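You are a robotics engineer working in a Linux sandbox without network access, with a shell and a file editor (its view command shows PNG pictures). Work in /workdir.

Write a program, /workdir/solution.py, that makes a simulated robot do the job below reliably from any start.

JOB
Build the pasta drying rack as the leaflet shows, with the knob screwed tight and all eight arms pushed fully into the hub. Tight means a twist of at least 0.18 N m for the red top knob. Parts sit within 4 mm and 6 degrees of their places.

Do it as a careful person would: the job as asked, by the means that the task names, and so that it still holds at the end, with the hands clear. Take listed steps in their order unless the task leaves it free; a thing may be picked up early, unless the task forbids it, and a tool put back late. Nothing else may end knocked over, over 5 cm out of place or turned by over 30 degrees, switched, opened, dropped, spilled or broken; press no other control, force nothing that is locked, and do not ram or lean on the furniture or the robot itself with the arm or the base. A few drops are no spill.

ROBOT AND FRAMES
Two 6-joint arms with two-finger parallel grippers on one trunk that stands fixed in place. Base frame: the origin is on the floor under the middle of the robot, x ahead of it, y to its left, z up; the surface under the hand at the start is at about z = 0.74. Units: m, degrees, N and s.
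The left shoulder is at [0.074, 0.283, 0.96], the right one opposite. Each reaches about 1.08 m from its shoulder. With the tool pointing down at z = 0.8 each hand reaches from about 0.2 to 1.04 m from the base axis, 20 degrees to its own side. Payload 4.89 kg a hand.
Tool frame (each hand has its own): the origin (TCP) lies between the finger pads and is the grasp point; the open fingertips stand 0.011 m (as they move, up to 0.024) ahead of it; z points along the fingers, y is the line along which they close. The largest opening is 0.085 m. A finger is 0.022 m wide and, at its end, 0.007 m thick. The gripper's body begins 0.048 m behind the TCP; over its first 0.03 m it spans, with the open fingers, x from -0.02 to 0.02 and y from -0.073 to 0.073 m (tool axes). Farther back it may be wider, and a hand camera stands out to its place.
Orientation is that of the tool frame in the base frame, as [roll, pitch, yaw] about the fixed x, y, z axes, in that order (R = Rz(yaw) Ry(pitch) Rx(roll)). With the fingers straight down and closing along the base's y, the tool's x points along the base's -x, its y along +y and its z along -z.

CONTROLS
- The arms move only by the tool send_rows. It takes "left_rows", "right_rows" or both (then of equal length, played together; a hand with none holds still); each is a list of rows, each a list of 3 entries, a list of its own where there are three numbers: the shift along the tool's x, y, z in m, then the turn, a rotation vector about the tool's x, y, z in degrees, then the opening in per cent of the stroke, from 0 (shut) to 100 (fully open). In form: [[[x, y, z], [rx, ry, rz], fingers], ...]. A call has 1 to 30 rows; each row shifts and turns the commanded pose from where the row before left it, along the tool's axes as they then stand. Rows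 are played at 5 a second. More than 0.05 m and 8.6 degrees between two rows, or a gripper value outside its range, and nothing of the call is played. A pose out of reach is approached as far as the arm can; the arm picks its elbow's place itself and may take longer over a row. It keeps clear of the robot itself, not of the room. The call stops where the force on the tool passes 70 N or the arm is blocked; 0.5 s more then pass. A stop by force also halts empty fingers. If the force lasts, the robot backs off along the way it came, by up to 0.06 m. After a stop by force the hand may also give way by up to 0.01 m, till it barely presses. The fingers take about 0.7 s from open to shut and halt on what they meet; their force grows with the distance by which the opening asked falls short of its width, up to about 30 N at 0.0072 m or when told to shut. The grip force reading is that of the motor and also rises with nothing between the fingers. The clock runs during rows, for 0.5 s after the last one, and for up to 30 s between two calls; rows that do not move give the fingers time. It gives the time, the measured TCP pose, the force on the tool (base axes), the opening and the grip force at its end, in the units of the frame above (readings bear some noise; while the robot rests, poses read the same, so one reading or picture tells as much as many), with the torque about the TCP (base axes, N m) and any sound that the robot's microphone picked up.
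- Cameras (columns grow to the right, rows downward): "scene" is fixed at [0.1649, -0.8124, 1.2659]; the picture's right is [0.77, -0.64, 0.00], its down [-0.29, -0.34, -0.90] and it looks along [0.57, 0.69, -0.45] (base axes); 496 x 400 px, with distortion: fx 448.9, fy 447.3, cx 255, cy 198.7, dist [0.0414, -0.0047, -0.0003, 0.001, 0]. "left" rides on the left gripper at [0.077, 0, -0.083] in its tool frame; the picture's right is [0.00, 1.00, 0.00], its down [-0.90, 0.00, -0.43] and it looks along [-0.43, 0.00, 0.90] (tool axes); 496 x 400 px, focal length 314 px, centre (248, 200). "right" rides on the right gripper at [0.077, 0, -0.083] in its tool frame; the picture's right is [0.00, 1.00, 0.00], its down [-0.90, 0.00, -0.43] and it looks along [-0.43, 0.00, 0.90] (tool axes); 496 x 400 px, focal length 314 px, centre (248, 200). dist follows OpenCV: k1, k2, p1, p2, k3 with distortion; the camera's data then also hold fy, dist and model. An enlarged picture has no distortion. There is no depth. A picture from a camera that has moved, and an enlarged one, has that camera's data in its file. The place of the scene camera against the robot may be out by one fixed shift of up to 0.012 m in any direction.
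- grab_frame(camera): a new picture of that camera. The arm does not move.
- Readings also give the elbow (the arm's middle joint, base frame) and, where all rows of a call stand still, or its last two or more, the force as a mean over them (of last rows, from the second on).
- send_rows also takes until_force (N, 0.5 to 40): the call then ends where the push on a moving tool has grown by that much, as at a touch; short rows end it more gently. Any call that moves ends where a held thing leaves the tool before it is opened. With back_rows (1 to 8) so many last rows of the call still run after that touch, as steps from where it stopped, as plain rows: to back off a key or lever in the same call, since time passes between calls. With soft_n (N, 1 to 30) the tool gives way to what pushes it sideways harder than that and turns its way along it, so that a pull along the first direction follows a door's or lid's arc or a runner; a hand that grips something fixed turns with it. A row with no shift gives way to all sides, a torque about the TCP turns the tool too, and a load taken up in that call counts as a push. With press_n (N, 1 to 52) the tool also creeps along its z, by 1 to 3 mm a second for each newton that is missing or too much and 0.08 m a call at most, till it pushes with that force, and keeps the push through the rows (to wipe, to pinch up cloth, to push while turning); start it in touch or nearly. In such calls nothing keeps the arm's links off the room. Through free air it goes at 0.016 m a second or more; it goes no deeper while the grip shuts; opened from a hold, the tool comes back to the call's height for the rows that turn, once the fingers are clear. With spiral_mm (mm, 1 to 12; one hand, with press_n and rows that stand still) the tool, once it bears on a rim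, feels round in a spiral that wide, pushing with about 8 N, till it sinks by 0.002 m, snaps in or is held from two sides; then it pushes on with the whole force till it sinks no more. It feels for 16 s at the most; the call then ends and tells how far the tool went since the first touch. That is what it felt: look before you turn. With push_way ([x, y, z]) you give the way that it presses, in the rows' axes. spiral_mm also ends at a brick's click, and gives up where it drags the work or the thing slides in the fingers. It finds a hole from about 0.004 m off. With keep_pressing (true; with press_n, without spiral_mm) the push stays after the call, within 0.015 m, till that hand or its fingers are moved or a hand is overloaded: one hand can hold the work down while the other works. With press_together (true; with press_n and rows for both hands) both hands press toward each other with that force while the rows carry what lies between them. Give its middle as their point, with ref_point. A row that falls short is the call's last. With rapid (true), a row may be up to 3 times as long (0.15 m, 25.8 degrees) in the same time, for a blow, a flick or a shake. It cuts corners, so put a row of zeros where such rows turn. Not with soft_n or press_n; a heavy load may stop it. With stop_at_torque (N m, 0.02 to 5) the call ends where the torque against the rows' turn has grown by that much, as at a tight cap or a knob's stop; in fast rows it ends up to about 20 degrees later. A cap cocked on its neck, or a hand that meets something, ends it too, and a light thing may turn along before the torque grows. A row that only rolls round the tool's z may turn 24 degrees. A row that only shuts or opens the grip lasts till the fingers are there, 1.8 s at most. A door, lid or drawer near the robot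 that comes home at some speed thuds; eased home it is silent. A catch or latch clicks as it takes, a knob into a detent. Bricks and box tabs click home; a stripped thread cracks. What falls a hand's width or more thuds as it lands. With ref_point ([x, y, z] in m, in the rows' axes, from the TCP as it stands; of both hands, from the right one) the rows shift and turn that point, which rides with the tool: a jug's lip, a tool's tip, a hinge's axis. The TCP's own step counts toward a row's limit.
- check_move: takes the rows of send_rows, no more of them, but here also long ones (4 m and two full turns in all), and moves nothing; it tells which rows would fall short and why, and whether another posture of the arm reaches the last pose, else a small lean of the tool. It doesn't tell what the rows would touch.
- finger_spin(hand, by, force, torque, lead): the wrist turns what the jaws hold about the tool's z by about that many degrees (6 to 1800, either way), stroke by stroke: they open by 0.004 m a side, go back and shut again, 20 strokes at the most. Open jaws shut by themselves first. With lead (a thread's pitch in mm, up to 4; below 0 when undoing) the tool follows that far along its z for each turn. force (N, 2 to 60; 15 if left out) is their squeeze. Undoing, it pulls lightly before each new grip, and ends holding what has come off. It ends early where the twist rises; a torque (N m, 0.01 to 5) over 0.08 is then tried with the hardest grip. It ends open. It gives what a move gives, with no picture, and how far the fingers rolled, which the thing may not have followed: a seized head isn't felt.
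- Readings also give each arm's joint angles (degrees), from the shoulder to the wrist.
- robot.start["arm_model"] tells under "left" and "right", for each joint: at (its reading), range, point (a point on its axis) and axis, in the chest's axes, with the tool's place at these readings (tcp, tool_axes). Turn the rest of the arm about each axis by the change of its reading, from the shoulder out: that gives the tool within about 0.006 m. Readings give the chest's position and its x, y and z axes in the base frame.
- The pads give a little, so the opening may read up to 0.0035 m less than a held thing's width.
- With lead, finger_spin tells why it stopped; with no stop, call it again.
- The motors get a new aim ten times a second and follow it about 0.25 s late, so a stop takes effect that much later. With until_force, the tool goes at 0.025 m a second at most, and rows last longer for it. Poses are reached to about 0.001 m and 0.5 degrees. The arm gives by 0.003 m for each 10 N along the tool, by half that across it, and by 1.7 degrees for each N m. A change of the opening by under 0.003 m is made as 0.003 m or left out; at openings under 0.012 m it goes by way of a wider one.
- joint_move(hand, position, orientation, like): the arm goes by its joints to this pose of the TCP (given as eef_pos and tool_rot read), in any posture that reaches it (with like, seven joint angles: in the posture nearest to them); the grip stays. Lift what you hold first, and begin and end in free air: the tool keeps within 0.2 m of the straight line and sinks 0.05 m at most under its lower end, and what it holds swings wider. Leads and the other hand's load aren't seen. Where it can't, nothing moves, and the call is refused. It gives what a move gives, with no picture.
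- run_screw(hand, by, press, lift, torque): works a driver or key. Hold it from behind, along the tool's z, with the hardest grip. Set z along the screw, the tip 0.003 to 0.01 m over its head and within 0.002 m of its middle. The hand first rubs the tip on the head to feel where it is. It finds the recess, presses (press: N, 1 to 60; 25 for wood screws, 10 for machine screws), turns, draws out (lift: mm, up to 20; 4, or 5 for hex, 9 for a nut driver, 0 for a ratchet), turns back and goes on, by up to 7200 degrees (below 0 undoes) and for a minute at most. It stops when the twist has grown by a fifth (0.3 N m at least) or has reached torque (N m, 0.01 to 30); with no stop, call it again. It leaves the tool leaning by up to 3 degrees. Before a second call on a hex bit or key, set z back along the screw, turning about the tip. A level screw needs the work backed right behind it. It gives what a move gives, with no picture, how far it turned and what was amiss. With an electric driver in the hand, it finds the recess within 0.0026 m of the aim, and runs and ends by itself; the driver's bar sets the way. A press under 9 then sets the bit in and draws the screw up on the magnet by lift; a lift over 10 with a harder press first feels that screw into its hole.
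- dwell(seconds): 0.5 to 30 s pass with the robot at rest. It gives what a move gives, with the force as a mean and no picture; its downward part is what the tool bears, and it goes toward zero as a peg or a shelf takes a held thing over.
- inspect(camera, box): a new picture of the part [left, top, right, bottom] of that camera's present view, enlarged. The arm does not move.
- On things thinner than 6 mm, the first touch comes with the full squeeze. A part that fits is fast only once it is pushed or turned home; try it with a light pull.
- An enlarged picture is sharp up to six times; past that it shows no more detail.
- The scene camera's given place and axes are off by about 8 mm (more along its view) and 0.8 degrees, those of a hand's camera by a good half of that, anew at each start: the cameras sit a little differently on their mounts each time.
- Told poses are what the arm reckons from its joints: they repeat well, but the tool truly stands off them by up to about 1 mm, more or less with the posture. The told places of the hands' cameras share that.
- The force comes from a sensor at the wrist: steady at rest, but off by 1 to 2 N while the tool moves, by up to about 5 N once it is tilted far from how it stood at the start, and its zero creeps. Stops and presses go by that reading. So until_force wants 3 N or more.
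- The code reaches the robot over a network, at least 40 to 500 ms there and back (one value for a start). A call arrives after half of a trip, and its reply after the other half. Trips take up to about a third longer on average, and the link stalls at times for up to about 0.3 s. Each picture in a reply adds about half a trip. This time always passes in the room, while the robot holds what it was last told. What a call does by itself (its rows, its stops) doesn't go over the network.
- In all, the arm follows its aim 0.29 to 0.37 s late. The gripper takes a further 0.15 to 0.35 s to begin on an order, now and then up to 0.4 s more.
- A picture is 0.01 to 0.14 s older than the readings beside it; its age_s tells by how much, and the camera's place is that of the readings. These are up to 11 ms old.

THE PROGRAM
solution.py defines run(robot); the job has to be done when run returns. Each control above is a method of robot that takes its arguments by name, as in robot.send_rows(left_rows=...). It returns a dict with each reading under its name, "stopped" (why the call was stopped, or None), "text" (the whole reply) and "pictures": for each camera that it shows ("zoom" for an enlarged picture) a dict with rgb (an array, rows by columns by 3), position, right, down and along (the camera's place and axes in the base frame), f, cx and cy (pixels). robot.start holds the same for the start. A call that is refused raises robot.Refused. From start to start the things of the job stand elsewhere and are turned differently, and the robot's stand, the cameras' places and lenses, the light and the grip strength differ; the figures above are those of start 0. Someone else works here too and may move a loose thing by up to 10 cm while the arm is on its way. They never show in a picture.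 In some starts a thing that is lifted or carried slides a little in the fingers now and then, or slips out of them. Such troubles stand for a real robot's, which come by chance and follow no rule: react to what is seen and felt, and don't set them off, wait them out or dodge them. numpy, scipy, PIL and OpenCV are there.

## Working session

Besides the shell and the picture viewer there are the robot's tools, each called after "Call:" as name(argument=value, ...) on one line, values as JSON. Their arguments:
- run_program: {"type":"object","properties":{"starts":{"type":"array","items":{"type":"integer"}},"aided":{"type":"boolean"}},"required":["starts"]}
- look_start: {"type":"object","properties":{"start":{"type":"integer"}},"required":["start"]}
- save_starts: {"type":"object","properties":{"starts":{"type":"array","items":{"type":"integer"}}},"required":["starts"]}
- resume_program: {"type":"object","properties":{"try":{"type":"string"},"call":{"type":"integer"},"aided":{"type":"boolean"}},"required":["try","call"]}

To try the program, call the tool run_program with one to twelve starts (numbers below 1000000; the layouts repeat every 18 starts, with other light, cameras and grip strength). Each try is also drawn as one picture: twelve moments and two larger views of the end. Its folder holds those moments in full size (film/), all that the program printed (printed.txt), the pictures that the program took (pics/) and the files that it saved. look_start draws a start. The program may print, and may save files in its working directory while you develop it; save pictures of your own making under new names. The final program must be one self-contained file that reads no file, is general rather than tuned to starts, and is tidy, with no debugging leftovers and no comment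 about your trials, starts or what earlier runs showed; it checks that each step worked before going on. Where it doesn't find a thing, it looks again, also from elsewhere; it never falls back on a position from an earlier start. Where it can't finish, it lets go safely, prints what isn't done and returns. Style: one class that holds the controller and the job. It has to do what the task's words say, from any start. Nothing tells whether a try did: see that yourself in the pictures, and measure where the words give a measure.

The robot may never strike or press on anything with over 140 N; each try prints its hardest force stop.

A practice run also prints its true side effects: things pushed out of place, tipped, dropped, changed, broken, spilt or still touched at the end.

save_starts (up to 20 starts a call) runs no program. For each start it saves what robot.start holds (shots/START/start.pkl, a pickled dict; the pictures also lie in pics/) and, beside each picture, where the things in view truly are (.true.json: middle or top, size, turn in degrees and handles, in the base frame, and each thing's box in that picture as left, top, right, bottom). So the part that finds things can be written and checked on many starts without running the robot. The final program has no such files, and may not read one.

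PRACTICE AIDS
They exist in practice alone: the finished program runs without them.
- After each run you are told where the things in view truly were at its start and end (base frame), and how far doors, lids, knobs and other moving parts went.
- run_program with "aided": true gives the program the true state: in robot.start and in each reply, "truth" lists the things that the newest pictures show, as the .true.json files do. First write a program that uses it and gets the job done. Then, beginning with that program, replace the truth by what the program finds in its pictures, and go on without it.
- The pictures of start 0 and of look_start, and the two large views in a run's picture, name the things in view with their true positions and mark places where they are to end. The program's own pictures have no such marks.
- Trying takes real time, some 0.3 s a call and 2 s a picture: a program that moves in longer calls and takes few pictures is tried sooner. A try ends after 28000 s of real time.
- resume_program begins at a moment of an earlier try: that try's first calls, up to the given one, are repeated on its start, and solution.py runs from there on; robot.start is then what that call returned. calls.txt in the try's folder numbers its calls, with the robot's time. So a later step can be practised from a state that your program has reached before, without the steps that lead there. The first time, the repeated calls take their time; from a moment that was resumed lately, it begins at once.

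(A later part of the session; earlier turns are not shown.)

Call:
run_program(starts=[100,101,102,103,104,105,106,107,108,109])

```text
start 100: the program ran to its end; ended at 1154 s after 558 calls; force stops 0; side effects: none; picture: runs/068_start100/film.png
truly, at the start (base frame, m): lower rack foot middle [0.77, 0.05, 0.754], turned -90.0 degrees; upper rack foot middle [0.645, -0.095, 0.754], turned -143.0 degrees; turned rack post middle [0.832, -0.371, 0.757], turned 97.0 degrees; red rack hub middle [0.854, -0.198, 0.754], turned -10.0 degrees; wooden collar middle [0.769, -0.126, 0.746], turned 100.0 degrees; drying arm middle [0.785, 0.511, 0.746], turned 152.0 degrees; drying arm middle [0.725, 0.43, 0.761], turned 180.0 degrees; drying arm middle [0.665, 0.147, 0.746], turned -79.0 degrees; drying arm middle [0.844, 0.103, 0.746], turned -107.0 degrees; drying arm middle [0.592, 0.225, 0.746], turned -113.0 degrees; drying arm middle [0.66, 0.368, 0.757], turned 176.0 degrees; drying arm middle [0.725, 0.27, 0.761], turned 180.0 degrees; drying arm middle [0.725, 0.238, 0.761], turned 180.0 degrees; red top knob middle [0.637, -0.42, 0.755], turned 143.0 degrees
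truly, at the end (base frame, m): lower rack foot middle [0.672, -0.239, 0.754], turned -41.0 degrees; upper rack foot middle [0.672, -0.239, 0.754], turned 140.0 degrees; turned rack post middle [0.672, -0.239, 0.881], turned -132.0 degrees; red rack hub middle [0.672, -0.239, 0.982], turned 136.0 degrees; wooden collar middle [0.672, -0.238, 1.002], turned -143.0 degrees; drying arm middle [0.612, -0.181, 0.98], turned 136.0 degrees; drying arm middle [0.67, -0.155, 0.982], turned 92.0 degrees; drying arm middle [0.588, -0.24, 0.981], turned -179.0 degrees; drying arm middle [0.615, -0.3, 0.981], turned -133.0 degrees; drying arm middle [0.674, -0.322, 0.982], turned -89.0 degrees; drying arm middle [0.73, -0.178, 0.982], turned 46.0 degrees; drying arm middle [0.755, -0.237, 0.981], turned 1.0 degrees; drying arm middle [0.732, -0.296, 0.981], turned -43.0 degrees; red top knob middle [0.672, -0.239, 1.023], turned -87.0 degrees
Setback: the lower foot is not between the fingers.
The rack is built.

start 101: the program ran to its end; ended at 1053 s after 487 calls; force stops 0; side effects: none; picture: runs/068_start101/film.png
truly, at the start (base frame, m): lower rack foot middle [0.688, -0.081, 0.754], turned 81.0 degrees; upper rack foot middle [0.819, -0.311, 0.754], turned -93.0 degrees; turned rack post middle [0.735, -0.447, 0.757], turned -165.0 degrees; red rack hub middle [0.62, -0.325, 0.754], turned 135.0 degrees; wooden collar middle [0.817, -0.135, 0.746], turned 160.0 degrees; drying arm middle [0.695, 0.404, 0.746], turned 54.0 degrees; drying arm middle [0.62, 0.295, 0.746], turned 88.0 degrees; drying arm middle [0.725, 0.298, 0.761], turned 180.0 degrees; drying arm middle [0.826, -0.008, 0.746], turned 65.0 degrees; drying arm middle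 [0.725, 0.234, 0.761], turned 180.0 degrees; drying arm middle [0.725, 0.202, 0.761], turned 180.0 degrees; drying arm middle [0.814, -0.136, 0.757], turned 147.0 degrees; drying arm middle [0.854, 0.183, 0.746], turned -116.0 degrees; red top knob middle [0.795, -0.217, 0.755], turned -114.0 degrees
truly, at the end (base frame, m): lower rack foot middle [0.67, -0.139, 0.754], turned 95.0 degrees; upper rack foot middle [0.67, -0.139, 0.754], turned -85.0 degrees; turned rack post middle [0.67, -0.139, 0.881], turned -177.0 degrees; red rack hub middle [0.67, -0.139, 0.982], turned -180.0 degrees; wooden collar middle [0.67, -0.138, 1.002], turned -89.0 degrees; drying arm middle [0.612, -0.199, 0.981], turned -134.0 degrees; drying arm middle [0.728, -0.078, 0.981], turned 46.0 degrees; drying arm middle [0.668, -0.055, 0.982], turned 92.0 degrees; drying arm middle [0.61, -0.08, 0.981], turned 136.0 degrees; drying arm middle [0.753, -0.138, 0.982], turned 0.0 degrees; drying arm middle [0.671, -0.222, 0.981], turned -89.0 degrees; drying arm middle [0.586, -0.14, 0.981], turned -179.0 degrees; drying arm middle [0.73, -0.196, 0.982], turned -43.0 degrees; red top knob middle [0.67, -0.139, 1.023], turned -38.0 degrees
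The rack is built.

start 102: the program ran to its end; ended at 1413 s after 632 calls; force stops 0; side effects: none; picture: runs/068_start102/film.png
truly, at the start (base frame, m): lower rack foot middle [0.674, 0.006, 0.754], turned 170.0 degrees; upper rack foot middle [0.854, -0.233, 0.754], turned -53.0 degrees; turned rack post middle [0.887, -0.387, 0.757], turned -49.0 degrees; red rack hub middle [0.657, -0.138, 0.754], turned -4.0 degrees; wooden collar middle [0.614, -0.346, 0.746], turned 153.0 degrees; drying arm middle [0.841, 0.244, 0.746], turned -82.0 degrees; drying arm middle [0.613, 0.435, 0.746], turned -18.0 degrees; drying arm middle [0.725, 0.348, 0.761], turned 180.0 degrees; drying arm middle [0.789, 0.473, 0.746], turned 113.0 degrees; drying arm middle [0.725, 0.284, 0.761], turned 180.0 degrees; drying arm middle [0.602, 0.285, 0.746], turned -103.0 degrees; drying arm middle [0.702, 0.106, 0.746], turned 176.0 degrees; drying arm middle [0.725, 0.188, 0.761], turned 180.0 degrees; red top knob middle [0.594, -0.226, 0.755], turned 61.0 degrees
truly, at the end (base frame, m): lower rack foot middle [0.715, -0.143, 0.754], turned -176.0 degrees; upper rack foot middle [0.715, -0.143, 0.754], turned 4.0 degrees; turned rack post middle [0.715, -0.143, 0.881], turned -177.0 degrees; red rack hub middle [0.715, -0.143, 0.982], turned 0.0 degrees; wooden collar middle [0.715, -0.143, 1.002], turned -112.0 degrees; drying arm middle [0.656, -0.203, 0.982], turned -134.0 degrees; drying arm middle [0.715, -0.059, 0.98], turned 90.0 degrees; drying arm middle [0.799, -0.143, 0.98], turned 0.0 degrees; drying arm middle [0.773, -0.083, 0.981], turned 46.0 degrees; drying arm middle [0.716, -0.227, 0.98], turned -89.0 degrees; drying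 arm middle [0.775, -0.201, 0.982], turned -44.0 degrees; drying arm middle [0.655, -0.084, 0.981], turned 136.0 degrees; drying arm middle [0.631, -0.143, 0.981], turned -180.0 degrees; red top knob middle [0.715, -0.143, 1.023], turned 132.0 degrees
Setback: the left hand has lost what it held.
Setback: the hub is not where it should be.
The rack is built.

start 103: the program ran to its end; ended at 1247 s after 522 calls; force stops 0; side effects: none; picture: runs/068_start103/film.png
truly, at the start (base frame, m): lower rack foot middle [0.758, 0.107, 0.754], turned 93.0 degrees; upper rack foot middle [0.685, -0.437, 0.754], turned 106.0 degrees; turned rack post middle [0.674, -0.1, 0.757], turned -73.0 degrees; red rack hub middle [0.658, -0.233, 0.754], turned -36.0 degrees; wooden collar middle [0.885, -0.151, 0.746], turned 2.0 degrees; drying arm middle [0.659, 0.526, 0.746], turned 12.0 degrees; drying arm middle [0.725, 0.43, 0.761], turned 180.0 degrees; drying arm middle [0.824, 0.369, 0.746], turned 84.0 degrees; drying arm middle [0.574, 0.232, 0.746], turned -79.0 degrees; drying arm middle [0.82, 0.127, 0.746], turned 85.0 degrees; drying arm middle [0.725, 0.302, 0.761], turned 180.0 degrees; drying arm middle [0.725, 0.27, 0.761], turned 180.0 degrees; drying arm middle [0.695, -0.037, 0.746], turned -2.0 degrees; red top knob middle [0.748, -0.231, 0.755], turned 158.0 degrees
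truly, at the end (base frame, m): lower rack foot middle [0.703, -0.072, 0.754], turned 139.0 degrees; upper rack foot middle [0.703, -0.072, 0.754], turned 139.0 degrees; turned rack post middle [0.703, -0.072, 0.881], turned -133.0 degrees; red rack hub middle [0.703, -0.072, 0.982], turned 45.0 degrees; wooden collar middle [0.703, -0.072, 1.002], turned 98.0 degrees; drying arm middle [0.787, -0.072, 0.981], turned 0.0 degrees; drying arm middle [0.703, 0.011, 0.982], turned 90.0 degrees; drying arm middle [0.762, -0.013, 0.981], turned 46.0 degrees; drying arm middle [0.644, -0.132, 0.981], turned -135.0 degrees; drying arm middle [0.644, -0.013, 0.981], turned 135.0 degrees; drying arm middle [0.762, -0.131, 0.981], turned -45.0 degrees; drying arm middle [0.703, -0.156, 0.982], turned -90.0 degrees; drying arm middle [0.619, -0.073, 0.981], turned -179.0 degrees; red top knob middle [0.703, -0.072, 1.023], turned -95.0 degrees
The rack is built.

start 104: the program ran to its end; ended at 1055 s after 376 calls; force stops 0; side effects: pr post on the floor; picture: runs/068_start104/film.png
truly, at the start (base frame, m): lower rack foot middle [0.748, -0.009, 0.754], turned -93.0 degrees; upper rack foot middle [0.676, -0.256, 0.754], turned 82.0 degrees; turned rack post middle [0.653, -0.523, 0.757], turned -93.0 degrees; red rack hub middle [0.842, -0.232, 0.754], turned -90.0 degrees; wooden collar middle [0.597, -0.179, 0.746], turned -143.0 degrees; drying arm middle [0.614, 0.289, 0.746], turned -104.0 degrees; drying arm middle [0.749, 0.446, 0.746], turned 56.0 degrees; drying arm middle [0.725, 0.298, 0.761], turned 180.0 degrees; drying arm middle [0.725, 0.266, 0.761], turned 180.0 degrees; drying arm middle [0.864, 0.062, 0.746], turned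 57.0 degrees; drying arm middle [0.626, 0.076, 0.746], turned 113.0 degrees; drying arm middle [0.725, 0.17, 0.761], turned 180.0 degrees; drying arm middle [0.629, -0.111, 0.746], turned 88.0 degrees; red top knob middle [0.916, -0.374, 0.755], turned 79.0 degrees
truly, at the end (base frame, m): lower rack foot middle [0.731, -0.101, 0.754], turned -94.0 degrees; upper rack foot middle [0.731, -0.101, 0.754], turned 87.0 degrees; turned rack post middle [0.229, -0.366, 0.017], turned 95.0 degrees; red rack hub middle [0.842, -0.232, 0.754], turned -90.0 degrees; wooden collar middle [0.597, -0.179, 0.746], turned -143.0 degrees; drying arm middle [0.614, 0.289, 0.746], turned -104.0 degrees; drying arm middle [0.844, 0.292, 0.746], turned 95.0 degrees; drying arm middle [0.725, 0.298, 0.761], turned 180.0 degrees; drying arm middle [0.725, 0.266, 0.761], turned 180.0 degrees; drying arm middle [0.899, 0.364, 0.746], turned -63.0 degrees; drying arm middle [0.626, 0.076, 0.746], turned 113.0 degrees; drying arm middle [0.725, 0.17, 0.761], turned 180.0 degrees; drying arm middle [0.898, 0.202, 0.746], turned -132.0 degrees; red top knob middle [0.916, -0.374, 0.755], turned 79.0 degrees
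Setback: the right hand has lost what it held.
Setback: no post is to be seen.
Setback: no post is to be seen.
Setback: no post is to be seen.
Setback: no post is to be seen.
Setback: no post is to be seen.
Setback: no post is to be seen.
Setback: no post is to be seen.
Setback: no post is to be seen.
Not done: fit the post, fit the hub, fit the collar, fit the knob, tighten the knob, push in arm 1, push in arm 2, push in arm 3, push in arm 4, push in arm 5, push in arm 6, push in arm 7, push in arm 8, look the rack over.

start 105: the program ran to its end; ended at 1065 s after 518 calls; force stops 0; side effects: none; picture: runs/068_start105/film.png
truly, at the start (base frame, m): lower rack foot middle [0.67, -0.05, 0.754], turned -90.0 degrees; upper rack foot middle [0.549, -0.06, 0.754], turned 34.0 degrees; turned rack post middle [0.682, -0.205, 0.757], turned -110.0 degrees; red rack hub middle [0.718, -0.287, 0.754], turned -28.0 degrees; wooden collar middle [0.769, -0.085, 0.746], turned 103.0 degrees; drying arm middle [0.625, 0.362, 0.761], turned 180.0 degrees; drying arm middle [0.625, 0.411, 0.746], turned -166.0 degrees; drying arm middle [0.625, 0.298, 0.761], turned 180.0 degrees; drying arm middle [0.625, 0.266, 0.761], turned 180.0 degrees; drying arm middle [0.625, 0.234, 0.761], turned 180.0 degrees; drying arm middle [0.625, 0.202, 0.761], turned 180.0 degrees; drying arm middle [0.744, 0.062, 0.746], turned -108.0 degrees; drying arm middle [0.503, 0.196, 0.746], turned -81.0 degrees; red top knob middle [0.538, -0.311, 0.755], turned -157.0 degrees; leaflet middle [0.99, -0.143, 0.873], turned -88.0 degrees
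truly, at the end (base frame, m): lower rack foot middle [0.631, -0.141, 0.754], turned -41.0 degrees; upper rack foot middle [0.631, -0.141, 0.754], turned 140.0 degrees; turned rack post middle [0.631, -0.141, 0.881], turned -132.0 degrees; red rack hub middle [0.631, -0.141, 0.982], turned 135.0 degrees; wooden collar middle [0.631, -0.141, 1.002], turned 99.0 degrees; drying arm middle [0.689, -0.081, 0.982], turned 46.0 degrees; drying arm middle [0.63, -0.057, 0.981], turned 91.0 degrees; drying arm middle [0.715, -0.14, 0.982], turned 0.0 degrees; drying arm middle [0.691, -0.199, 0.981], turned -44.0 degrees; drying arm middle [0.632, -0.224, 0.982], turned -89.0 degrees; drying arm middle [0.547, -0.142, 0.981], turned -179.0 degrees; drying arm middle [0.572, -0.082, 0.982], turned 135.0 degrees; drying arm middle [0.573, -0.201, 0.982], turned -134.0 degrees; red top knob middle [0.631, -0.141, 1.023], turned -49.0 degrees
Setback: the post is not between the fingers.
Setback: the knob lies otherwise than it seemed from afar.
The rack is built.

start 106: the program ran to its end; ended at 1193 s after 580 calls; force stops 0; side effects: none; picture: runs/068_start106/film.png
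truly, at the start (base frame, m): lower rack foot middle [0.778, -0.026, 0.754], turned -97.0 degrees; upper rack foot middle [0.771, -0.203, 0.754], turned -73.0 degrees; turned rack post middle [0.69, -0.43, 0.757], turned 177.0 degrees; red rack hub middle [0.629, -0.365, 0.754], turned -101.0 degrees; wooden collar middle [0.586, -0.064, 0.746], turned 170.0 degrees; drying arm middle [0.725, 0.362, 0.761], turned 180.0 degrees; drying arm middle [0.71, 0.428, 0.746], turned 4.0 degrees; drying arm middle [0.591, 0.191, 0.746], turned -56.0 degrees; drying arm middle [0.725, 0.266, 0.761], turned 180.0 degrees; drying arm middle [0.725, 0.234, 0.761], turned 180.0 degrees; drying arm middle [0.603, 0.083, 0.746], turned -20.0 degrees; drying arm middle [0.687, -0.056, 0.746], turned 69.0 degrees; drying arm middle [0.866, 0.068, 0.746], turned -78.0 degrees; red top knob middle [0.625, -0.452, 0.755], turned 45.0 degrees
truly, at the end (base frame, m): lower rack foot middle [0.723, -0.168, 0.754], turned -40.0 degrees; upper rack foot middle [0.723, -0.168, 0.754], turned -40.0 degrees; turned rack post middle [0.723, -0.168, 0.881], turned -132.0 degrees; red rack hub middle [0.723, -0.168, 0.982], turned 45.0 degrees; wooden collar middle [0.723, -0.168, 1.002], turned -68.0 degrees; drying arm middle [0.722, -0.084, 0.982], turned 90.0 degrees; drying arm middle [0.782, -0.109, 0.982], turned 45.0 degrees; drying arm middle [0.639, -0.168, 0.981], turned -180.0 degrees; drying arm middle [0.723, -0.251, 0.981], turned -90.0 degrees; drying arm middle [0.664, -0.227, 0.981], turned -135.0 degrees; drying arm middle [0.806, -0.167, 0.981], turned 1.0 degrees; drying arm middle [0.782, -0.227, 0.98], turned -45.0 degrees; drying arm middle [0.662, -0.11, 0.981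], turned 137.0 degrees; red top knob middle [0.723, -0.168, 1.023], turned -175.0 degrees
The rack is built.

start 107: the program ran to its end; ended at 964 s after 472 calls; force stops 0; side effects: none; picture: runs/068_start107/film.png
truly, at the start (base frame, m): lower rack foot middle [0.724, -0.065, 0.754], turned 137.0 degrees; upper rack foot middle [0.542, -0.492, 0.754], turned 151.0 degrees; turned rack post middle [0.716, -0.449, 0.757], turned 45.0 degrees; red rack hub middle [0.496, -0.18, 0.754], turned -152.0 degrees; wooden collar middle [0.484, -0.102, 0.746], turned 43.0 degrees; drying arm middle [0.721, 0.254, 0.746], turned -95.0 degrees; drying arm middle [0.566, 0.453, 0.746], turned -113.0 degrees; drying arm middle [0.625, 0.298, 0.761], turned 180.0 degrees; drying arm middle [0.625, 0.266, 0.761], turned 180.0 degrees; drying arm middle [0.49, 0.039, 0.746], turned 111.0 degrees; drying arm middle [0.625, 0.202, 0.761], turned 180.0 degrees; drying arm middle [0.625, 0.17, 0.761], turned 180.0 degrees; drying arm middle [0.579, -0.024, 0.746], turned -78.0 degrees; red top knob middle [0.681, -0.224, 0.755], turned 112.0 degrees
truly, at the end (base frame, m): lower rack foot middle [0.694, -0.07, 0.754], turned -176.0 degrees; upper rack foot middle [0.694, -0.07, 0.754], turned -176.0 degrees; turned rack post middle [0.694, -0.07, 0.881], turned 93.0 degrees; red rack hub middle [0.694, -0.069, 0.982], turned -89.0 degrees; wooden collar middle [0.694, -0.069, 1.002], turned 135.0 degrees; drying arm middle [0.696, -0.153, 0.981], turned -89.0 degrees; drying arm middle [0.692, 0.014, 0.982], turned 91.0 degrees; drying arm middle [0.777, -0.068, 0.983], turned 1.0 degrees; drying arm middle [0.754, -0.127, 0.982],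 turned -44.0 degrees; drying arm middle [0.634, -0.011, 0.982], turned 136.0 degrees; drying arm middle [0.636, -0.13, 0.981], turned -133.0 degrees; drying arm middle [0.61, -0.071, 0.981], turned -178.0 degrees; drying arm middle [0.752, -0.009, 0.982], turned 46.0 degrees; red top knob middle [0.694, -0.07, 1.023], turned 155.0 degrees
Setback: the post is not between the fingers.
The rack is built.

start 108: the program ran to its end; ended at 1146 s after 526 calls; force stops 0; side effects: none; picture: runs/068_start108/film.png
truly, at the start (base frame, m): lower rack foot middle [0.763, -0.024, 0.754], turned -92.0 degrees; upper rack foot middle [0.748, -0.51, 0.754], turned 85.0 degrees; turned rack post middle [0.908, -0.195, 0.757], turned 162.0 degrees; red rack hub middle [0.579, -0.216, 0.754], turned -94.0 degrees; wooden collar middle [0.687, -0.308, 0.746], turned 136.0 degrees; drying arm middle [0.725, 0.362, 0.761], turned 180.0 degrees; drying arm middle [0.772, 0.43, 0.746], turned -23.0 degrees; drying arm middle [0.578, 0.08, 0.746], turned -52.0 degrees; drying arm middle [0.891, 0.017, 0.746], turned -143.0 degrees; drying arm middle [0.725, 0.234, 0.761], turned 180.0 degrees; drying arm middle [0.666, -0.076, 0.746], turned -127.0 degrees; drying arm middle [0.661, 0.33, 0.757], turned -179.0 degrees; drying arm middle [0.725, 0.138, 0.761], turned 180.0 degrees; red top knob middle [0.752, -0.212, 0.755], turned 79.0 degrees
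truly, at the end (base frame, m): lower rack foot middle [0.715, -0.111, 0.754], turned -41.0 degrees; upper rack foot middle [0.715, -0.111, 0.754], turned 139.0 degrees; turned rack post middle [0.715, -0.111, 0.881], turned -133.0 degrees; red rack hub middle [0.715, -0.111, 0.982], turned 45.0 degrees; wooden collar middle [0.714, -0.111, 1.002], turned -105.0 degrees; drying arm middle [0.798, -0.11, 0.982], turned 0.0 degrees; drying arm middle [0.774, -0.051, 0.981], turned 45.0 degrees; drying arm middle [0.715, -0.194, 0.982], turned -90.0 degrees; drying arm middle [0.714, -0.027, 0.982], turned 91.0 degrees; drying arm middle [0.656, -0.17, 0.982], turned -135.0 degrees; drying arm middle [0.631, -0.111, 0.981], turned -180.0 degrees; drying arm middle [0.774, -0.169, 0.981], turned -44.0 degrees; drying arm middle [0.655, -0.052, 0.981], turned 135.0 degrees; red top knob middle [0.715, -0.111, 1.023], turned -156.0 degrees
Setback: the left hand has lost what it held.
The rack is built.

start 109: the program ran to its end; ended at 1271 s after 526 calls; force stops 0; side effects: none; picture: runs/068_start109/film.png
truly, at the start (base frame, m): lower rack foot middle [0.617, -0.078, 0.754], turned -11.0 degrees; upper rack foot middle [0.54, -0.429, 0.754], turned -6.0 degrees; turned rack post middle [0.873, -0.436, 0.757], turned -14.0 degrees; red rack hub middle [0.687, -0.37, 0.754], turned -134.0 degrees; wooden collar middle [0.707, -0.444, 0.746], turned 179.0 degrees; drying arm middle [0.695, 0.444, 0.746], turned -179.0 degrees; drying arm middle [0.675, 0.33, 0.761], turned 180.0 degrees; drying arm middle [0.751, 0.107, 0.746], turned 16.0 degrees; drying arm middle [0.811, 0.009, 0.746], turned -161.0 degrees; drying arm middle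 [0.632, 0.41, 0.746], turned -178.0 degrees; drying arm middle [0.52, 0.067, 0.746], turned -101.0 degrees; drying arm middle [0.675, 0.17, 0.761], turned 180.0 degrees; drying arm middle [0.785, -0.127, 0.746], turned 109.0 degrees; red top knob middle [0.665, -0.158, 0.755], turned -59.0 degrees
truly, at the end (base frame, m): lower rack foot middle [0.646, -0.144, 0.754], turned 4.0 degrees; upper rack foot middle [0.646, -0.144, 0.754], turned -175.0 degrees; turned rack post middle [0.646, -0.144, 0.881], turned -177.0 degrees; red rack hub middle [0.646, -0.144, 0.982], turned -90.0 degrees; wooden collar middle [0.646, -0.144, 1.002], turned -68.0 degrees; drying arm middle [0.706, -0.203, 0.981], turned -45.0 degrees; drying arm middle [0.704, -0.084, 0.982], turned 45.0 degrees; drying arm middle [0.587, -0.204, 0.981], turned -134.0 degrees; drying arm middle [0.729, -0.143, 0.981], turned 1.0 degrees; drying arm middle [0.645, -0.06, 0.981], turned 91.0 degrees; drying arm middle [0.562, -0.145, 0.981], turned -179.0 degrees; drying arm middle [0.647, -0.227, 0.981], turned -89.0 degrees; drying arm middle [0.586, -0.085, 0.981], turned 135.0 degrees; red top knob middle [0.646, -0.144, 1.023], turned 58.0 degrees
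The rack is built.
```

View /workdir/runs/068_start104/film.png

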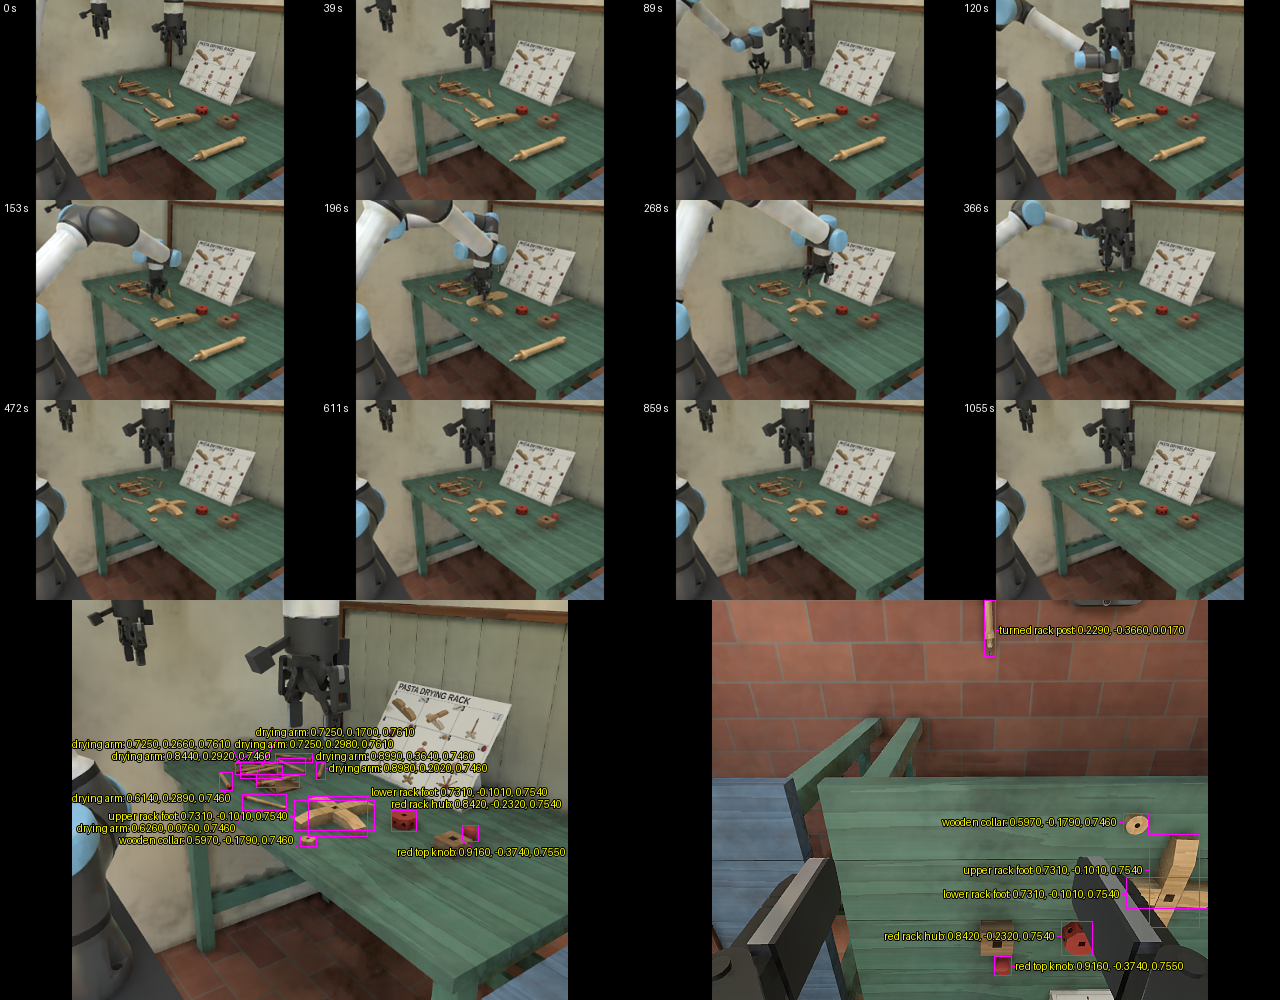

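```bash
cd /workdir && ls runs/068_start104 runs/068_start104/pics | head -20; ls runs/068_start104/pics | wc -l; head -c 1500 runs/068_start104/calls.txt; wc runs/068_start104/calls.txt; wc -l src/*
```

```text
runs/068_start104:
calls.txt
film
film.png
pics
printed.txt
solution.py

runs/068_start104/pics:
000_left.json
000_left.png
000_right.json
000_right.png
000_scene.json
000_scene.png
004_left.json
004_left.png
006_left.json
006_left.png
009_left.json
292
1 3.1 s send_rows
2 5.5 s send_rows
3 5.8 s grab_frame
4 8.5 s send_rows
5 8.8 s grab_frame
6 21.2 s send_rows
7 21.5 s grab_frame
8 25.4 s send_rows
9 25.7 s grab_frame
10 29.2 s send_rows
11 29.5 s grab_frame
12 33.5 s send_rows
13 33.8 s grab_frame
14 38.9 s send_rows
15 41.5 s send_rows
16 41.8 s grab_frame
17 44.5 s send_rows
18 44.8 s grab_frame
19 54.3 s send_rows
20 54.6 s grab_frame
21 59.0 s send_rows
22 59.3 s grab_frame
23 62.6 s send_rows
24 62.9 s grab_frame
25 66.8 s send_rows
26 67.1 s grab_frame
27 82.0 s send_rows
28 86.6 s send_rows
29 86.8 s inspect
30 88.8 s send_rows
31 91.4 s send_rows
32 91.7 s inspect
33 93.6 s send_rows
34 95.2 s send_rows
35 98.0 s send_rows
36 99.3 s send_rows
37 102.5 s send_rows
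38 104.0 s send_rows
39 105.4 s send_rows
40 112.9 s send_rows
41 113.2 s inspect
42 115.2 s send_rows
43 117.8 s send_rows
44 118.1 s inspect
45 120.0 s send_rows
46 121.6 s send_rows
47 126.4 s send_rows
48 127.7 s send_rows
49 130.5 s send_rows
50 132.1 s send_rows
51 133.5 s send_rows
52 138.4 s send_rows
53 145.2 s send_rows
54 145.4 s inspect
55 147.4 s send_rows
56 150.0 s send_rows
57 150.2 s inspect
58 152.9 s send_rows
59 154.4 s send_rows
60 156.2 s send_rows
61 157.6 s send_rows
62 160.3 s send_rows
63 161.9 s send_rows
64 163.3 s send_rows
65 164.4 s send_rows
66 164.7 s inspect
67 169.0 s send_rows
68 169.3 s inspect
69 171.2 s send_rows
70 173.8 s send_rows
71 174.1 s inspect
72 176.7 s send_rows
73 178.2 s send_rows
74 181.4 s send_rows
75 376 1504 8228 runs/068_start104/calls.txt
    76 src/a_geometry.py
   146 src/b_shapes.py
   147 src/c_robot.py
   223 src/d_vision.py
   256 src/e_search.py
   119 src/e_take.py
   524 src/f_controller.py
   553 src/g_job.py
  2044 total
```

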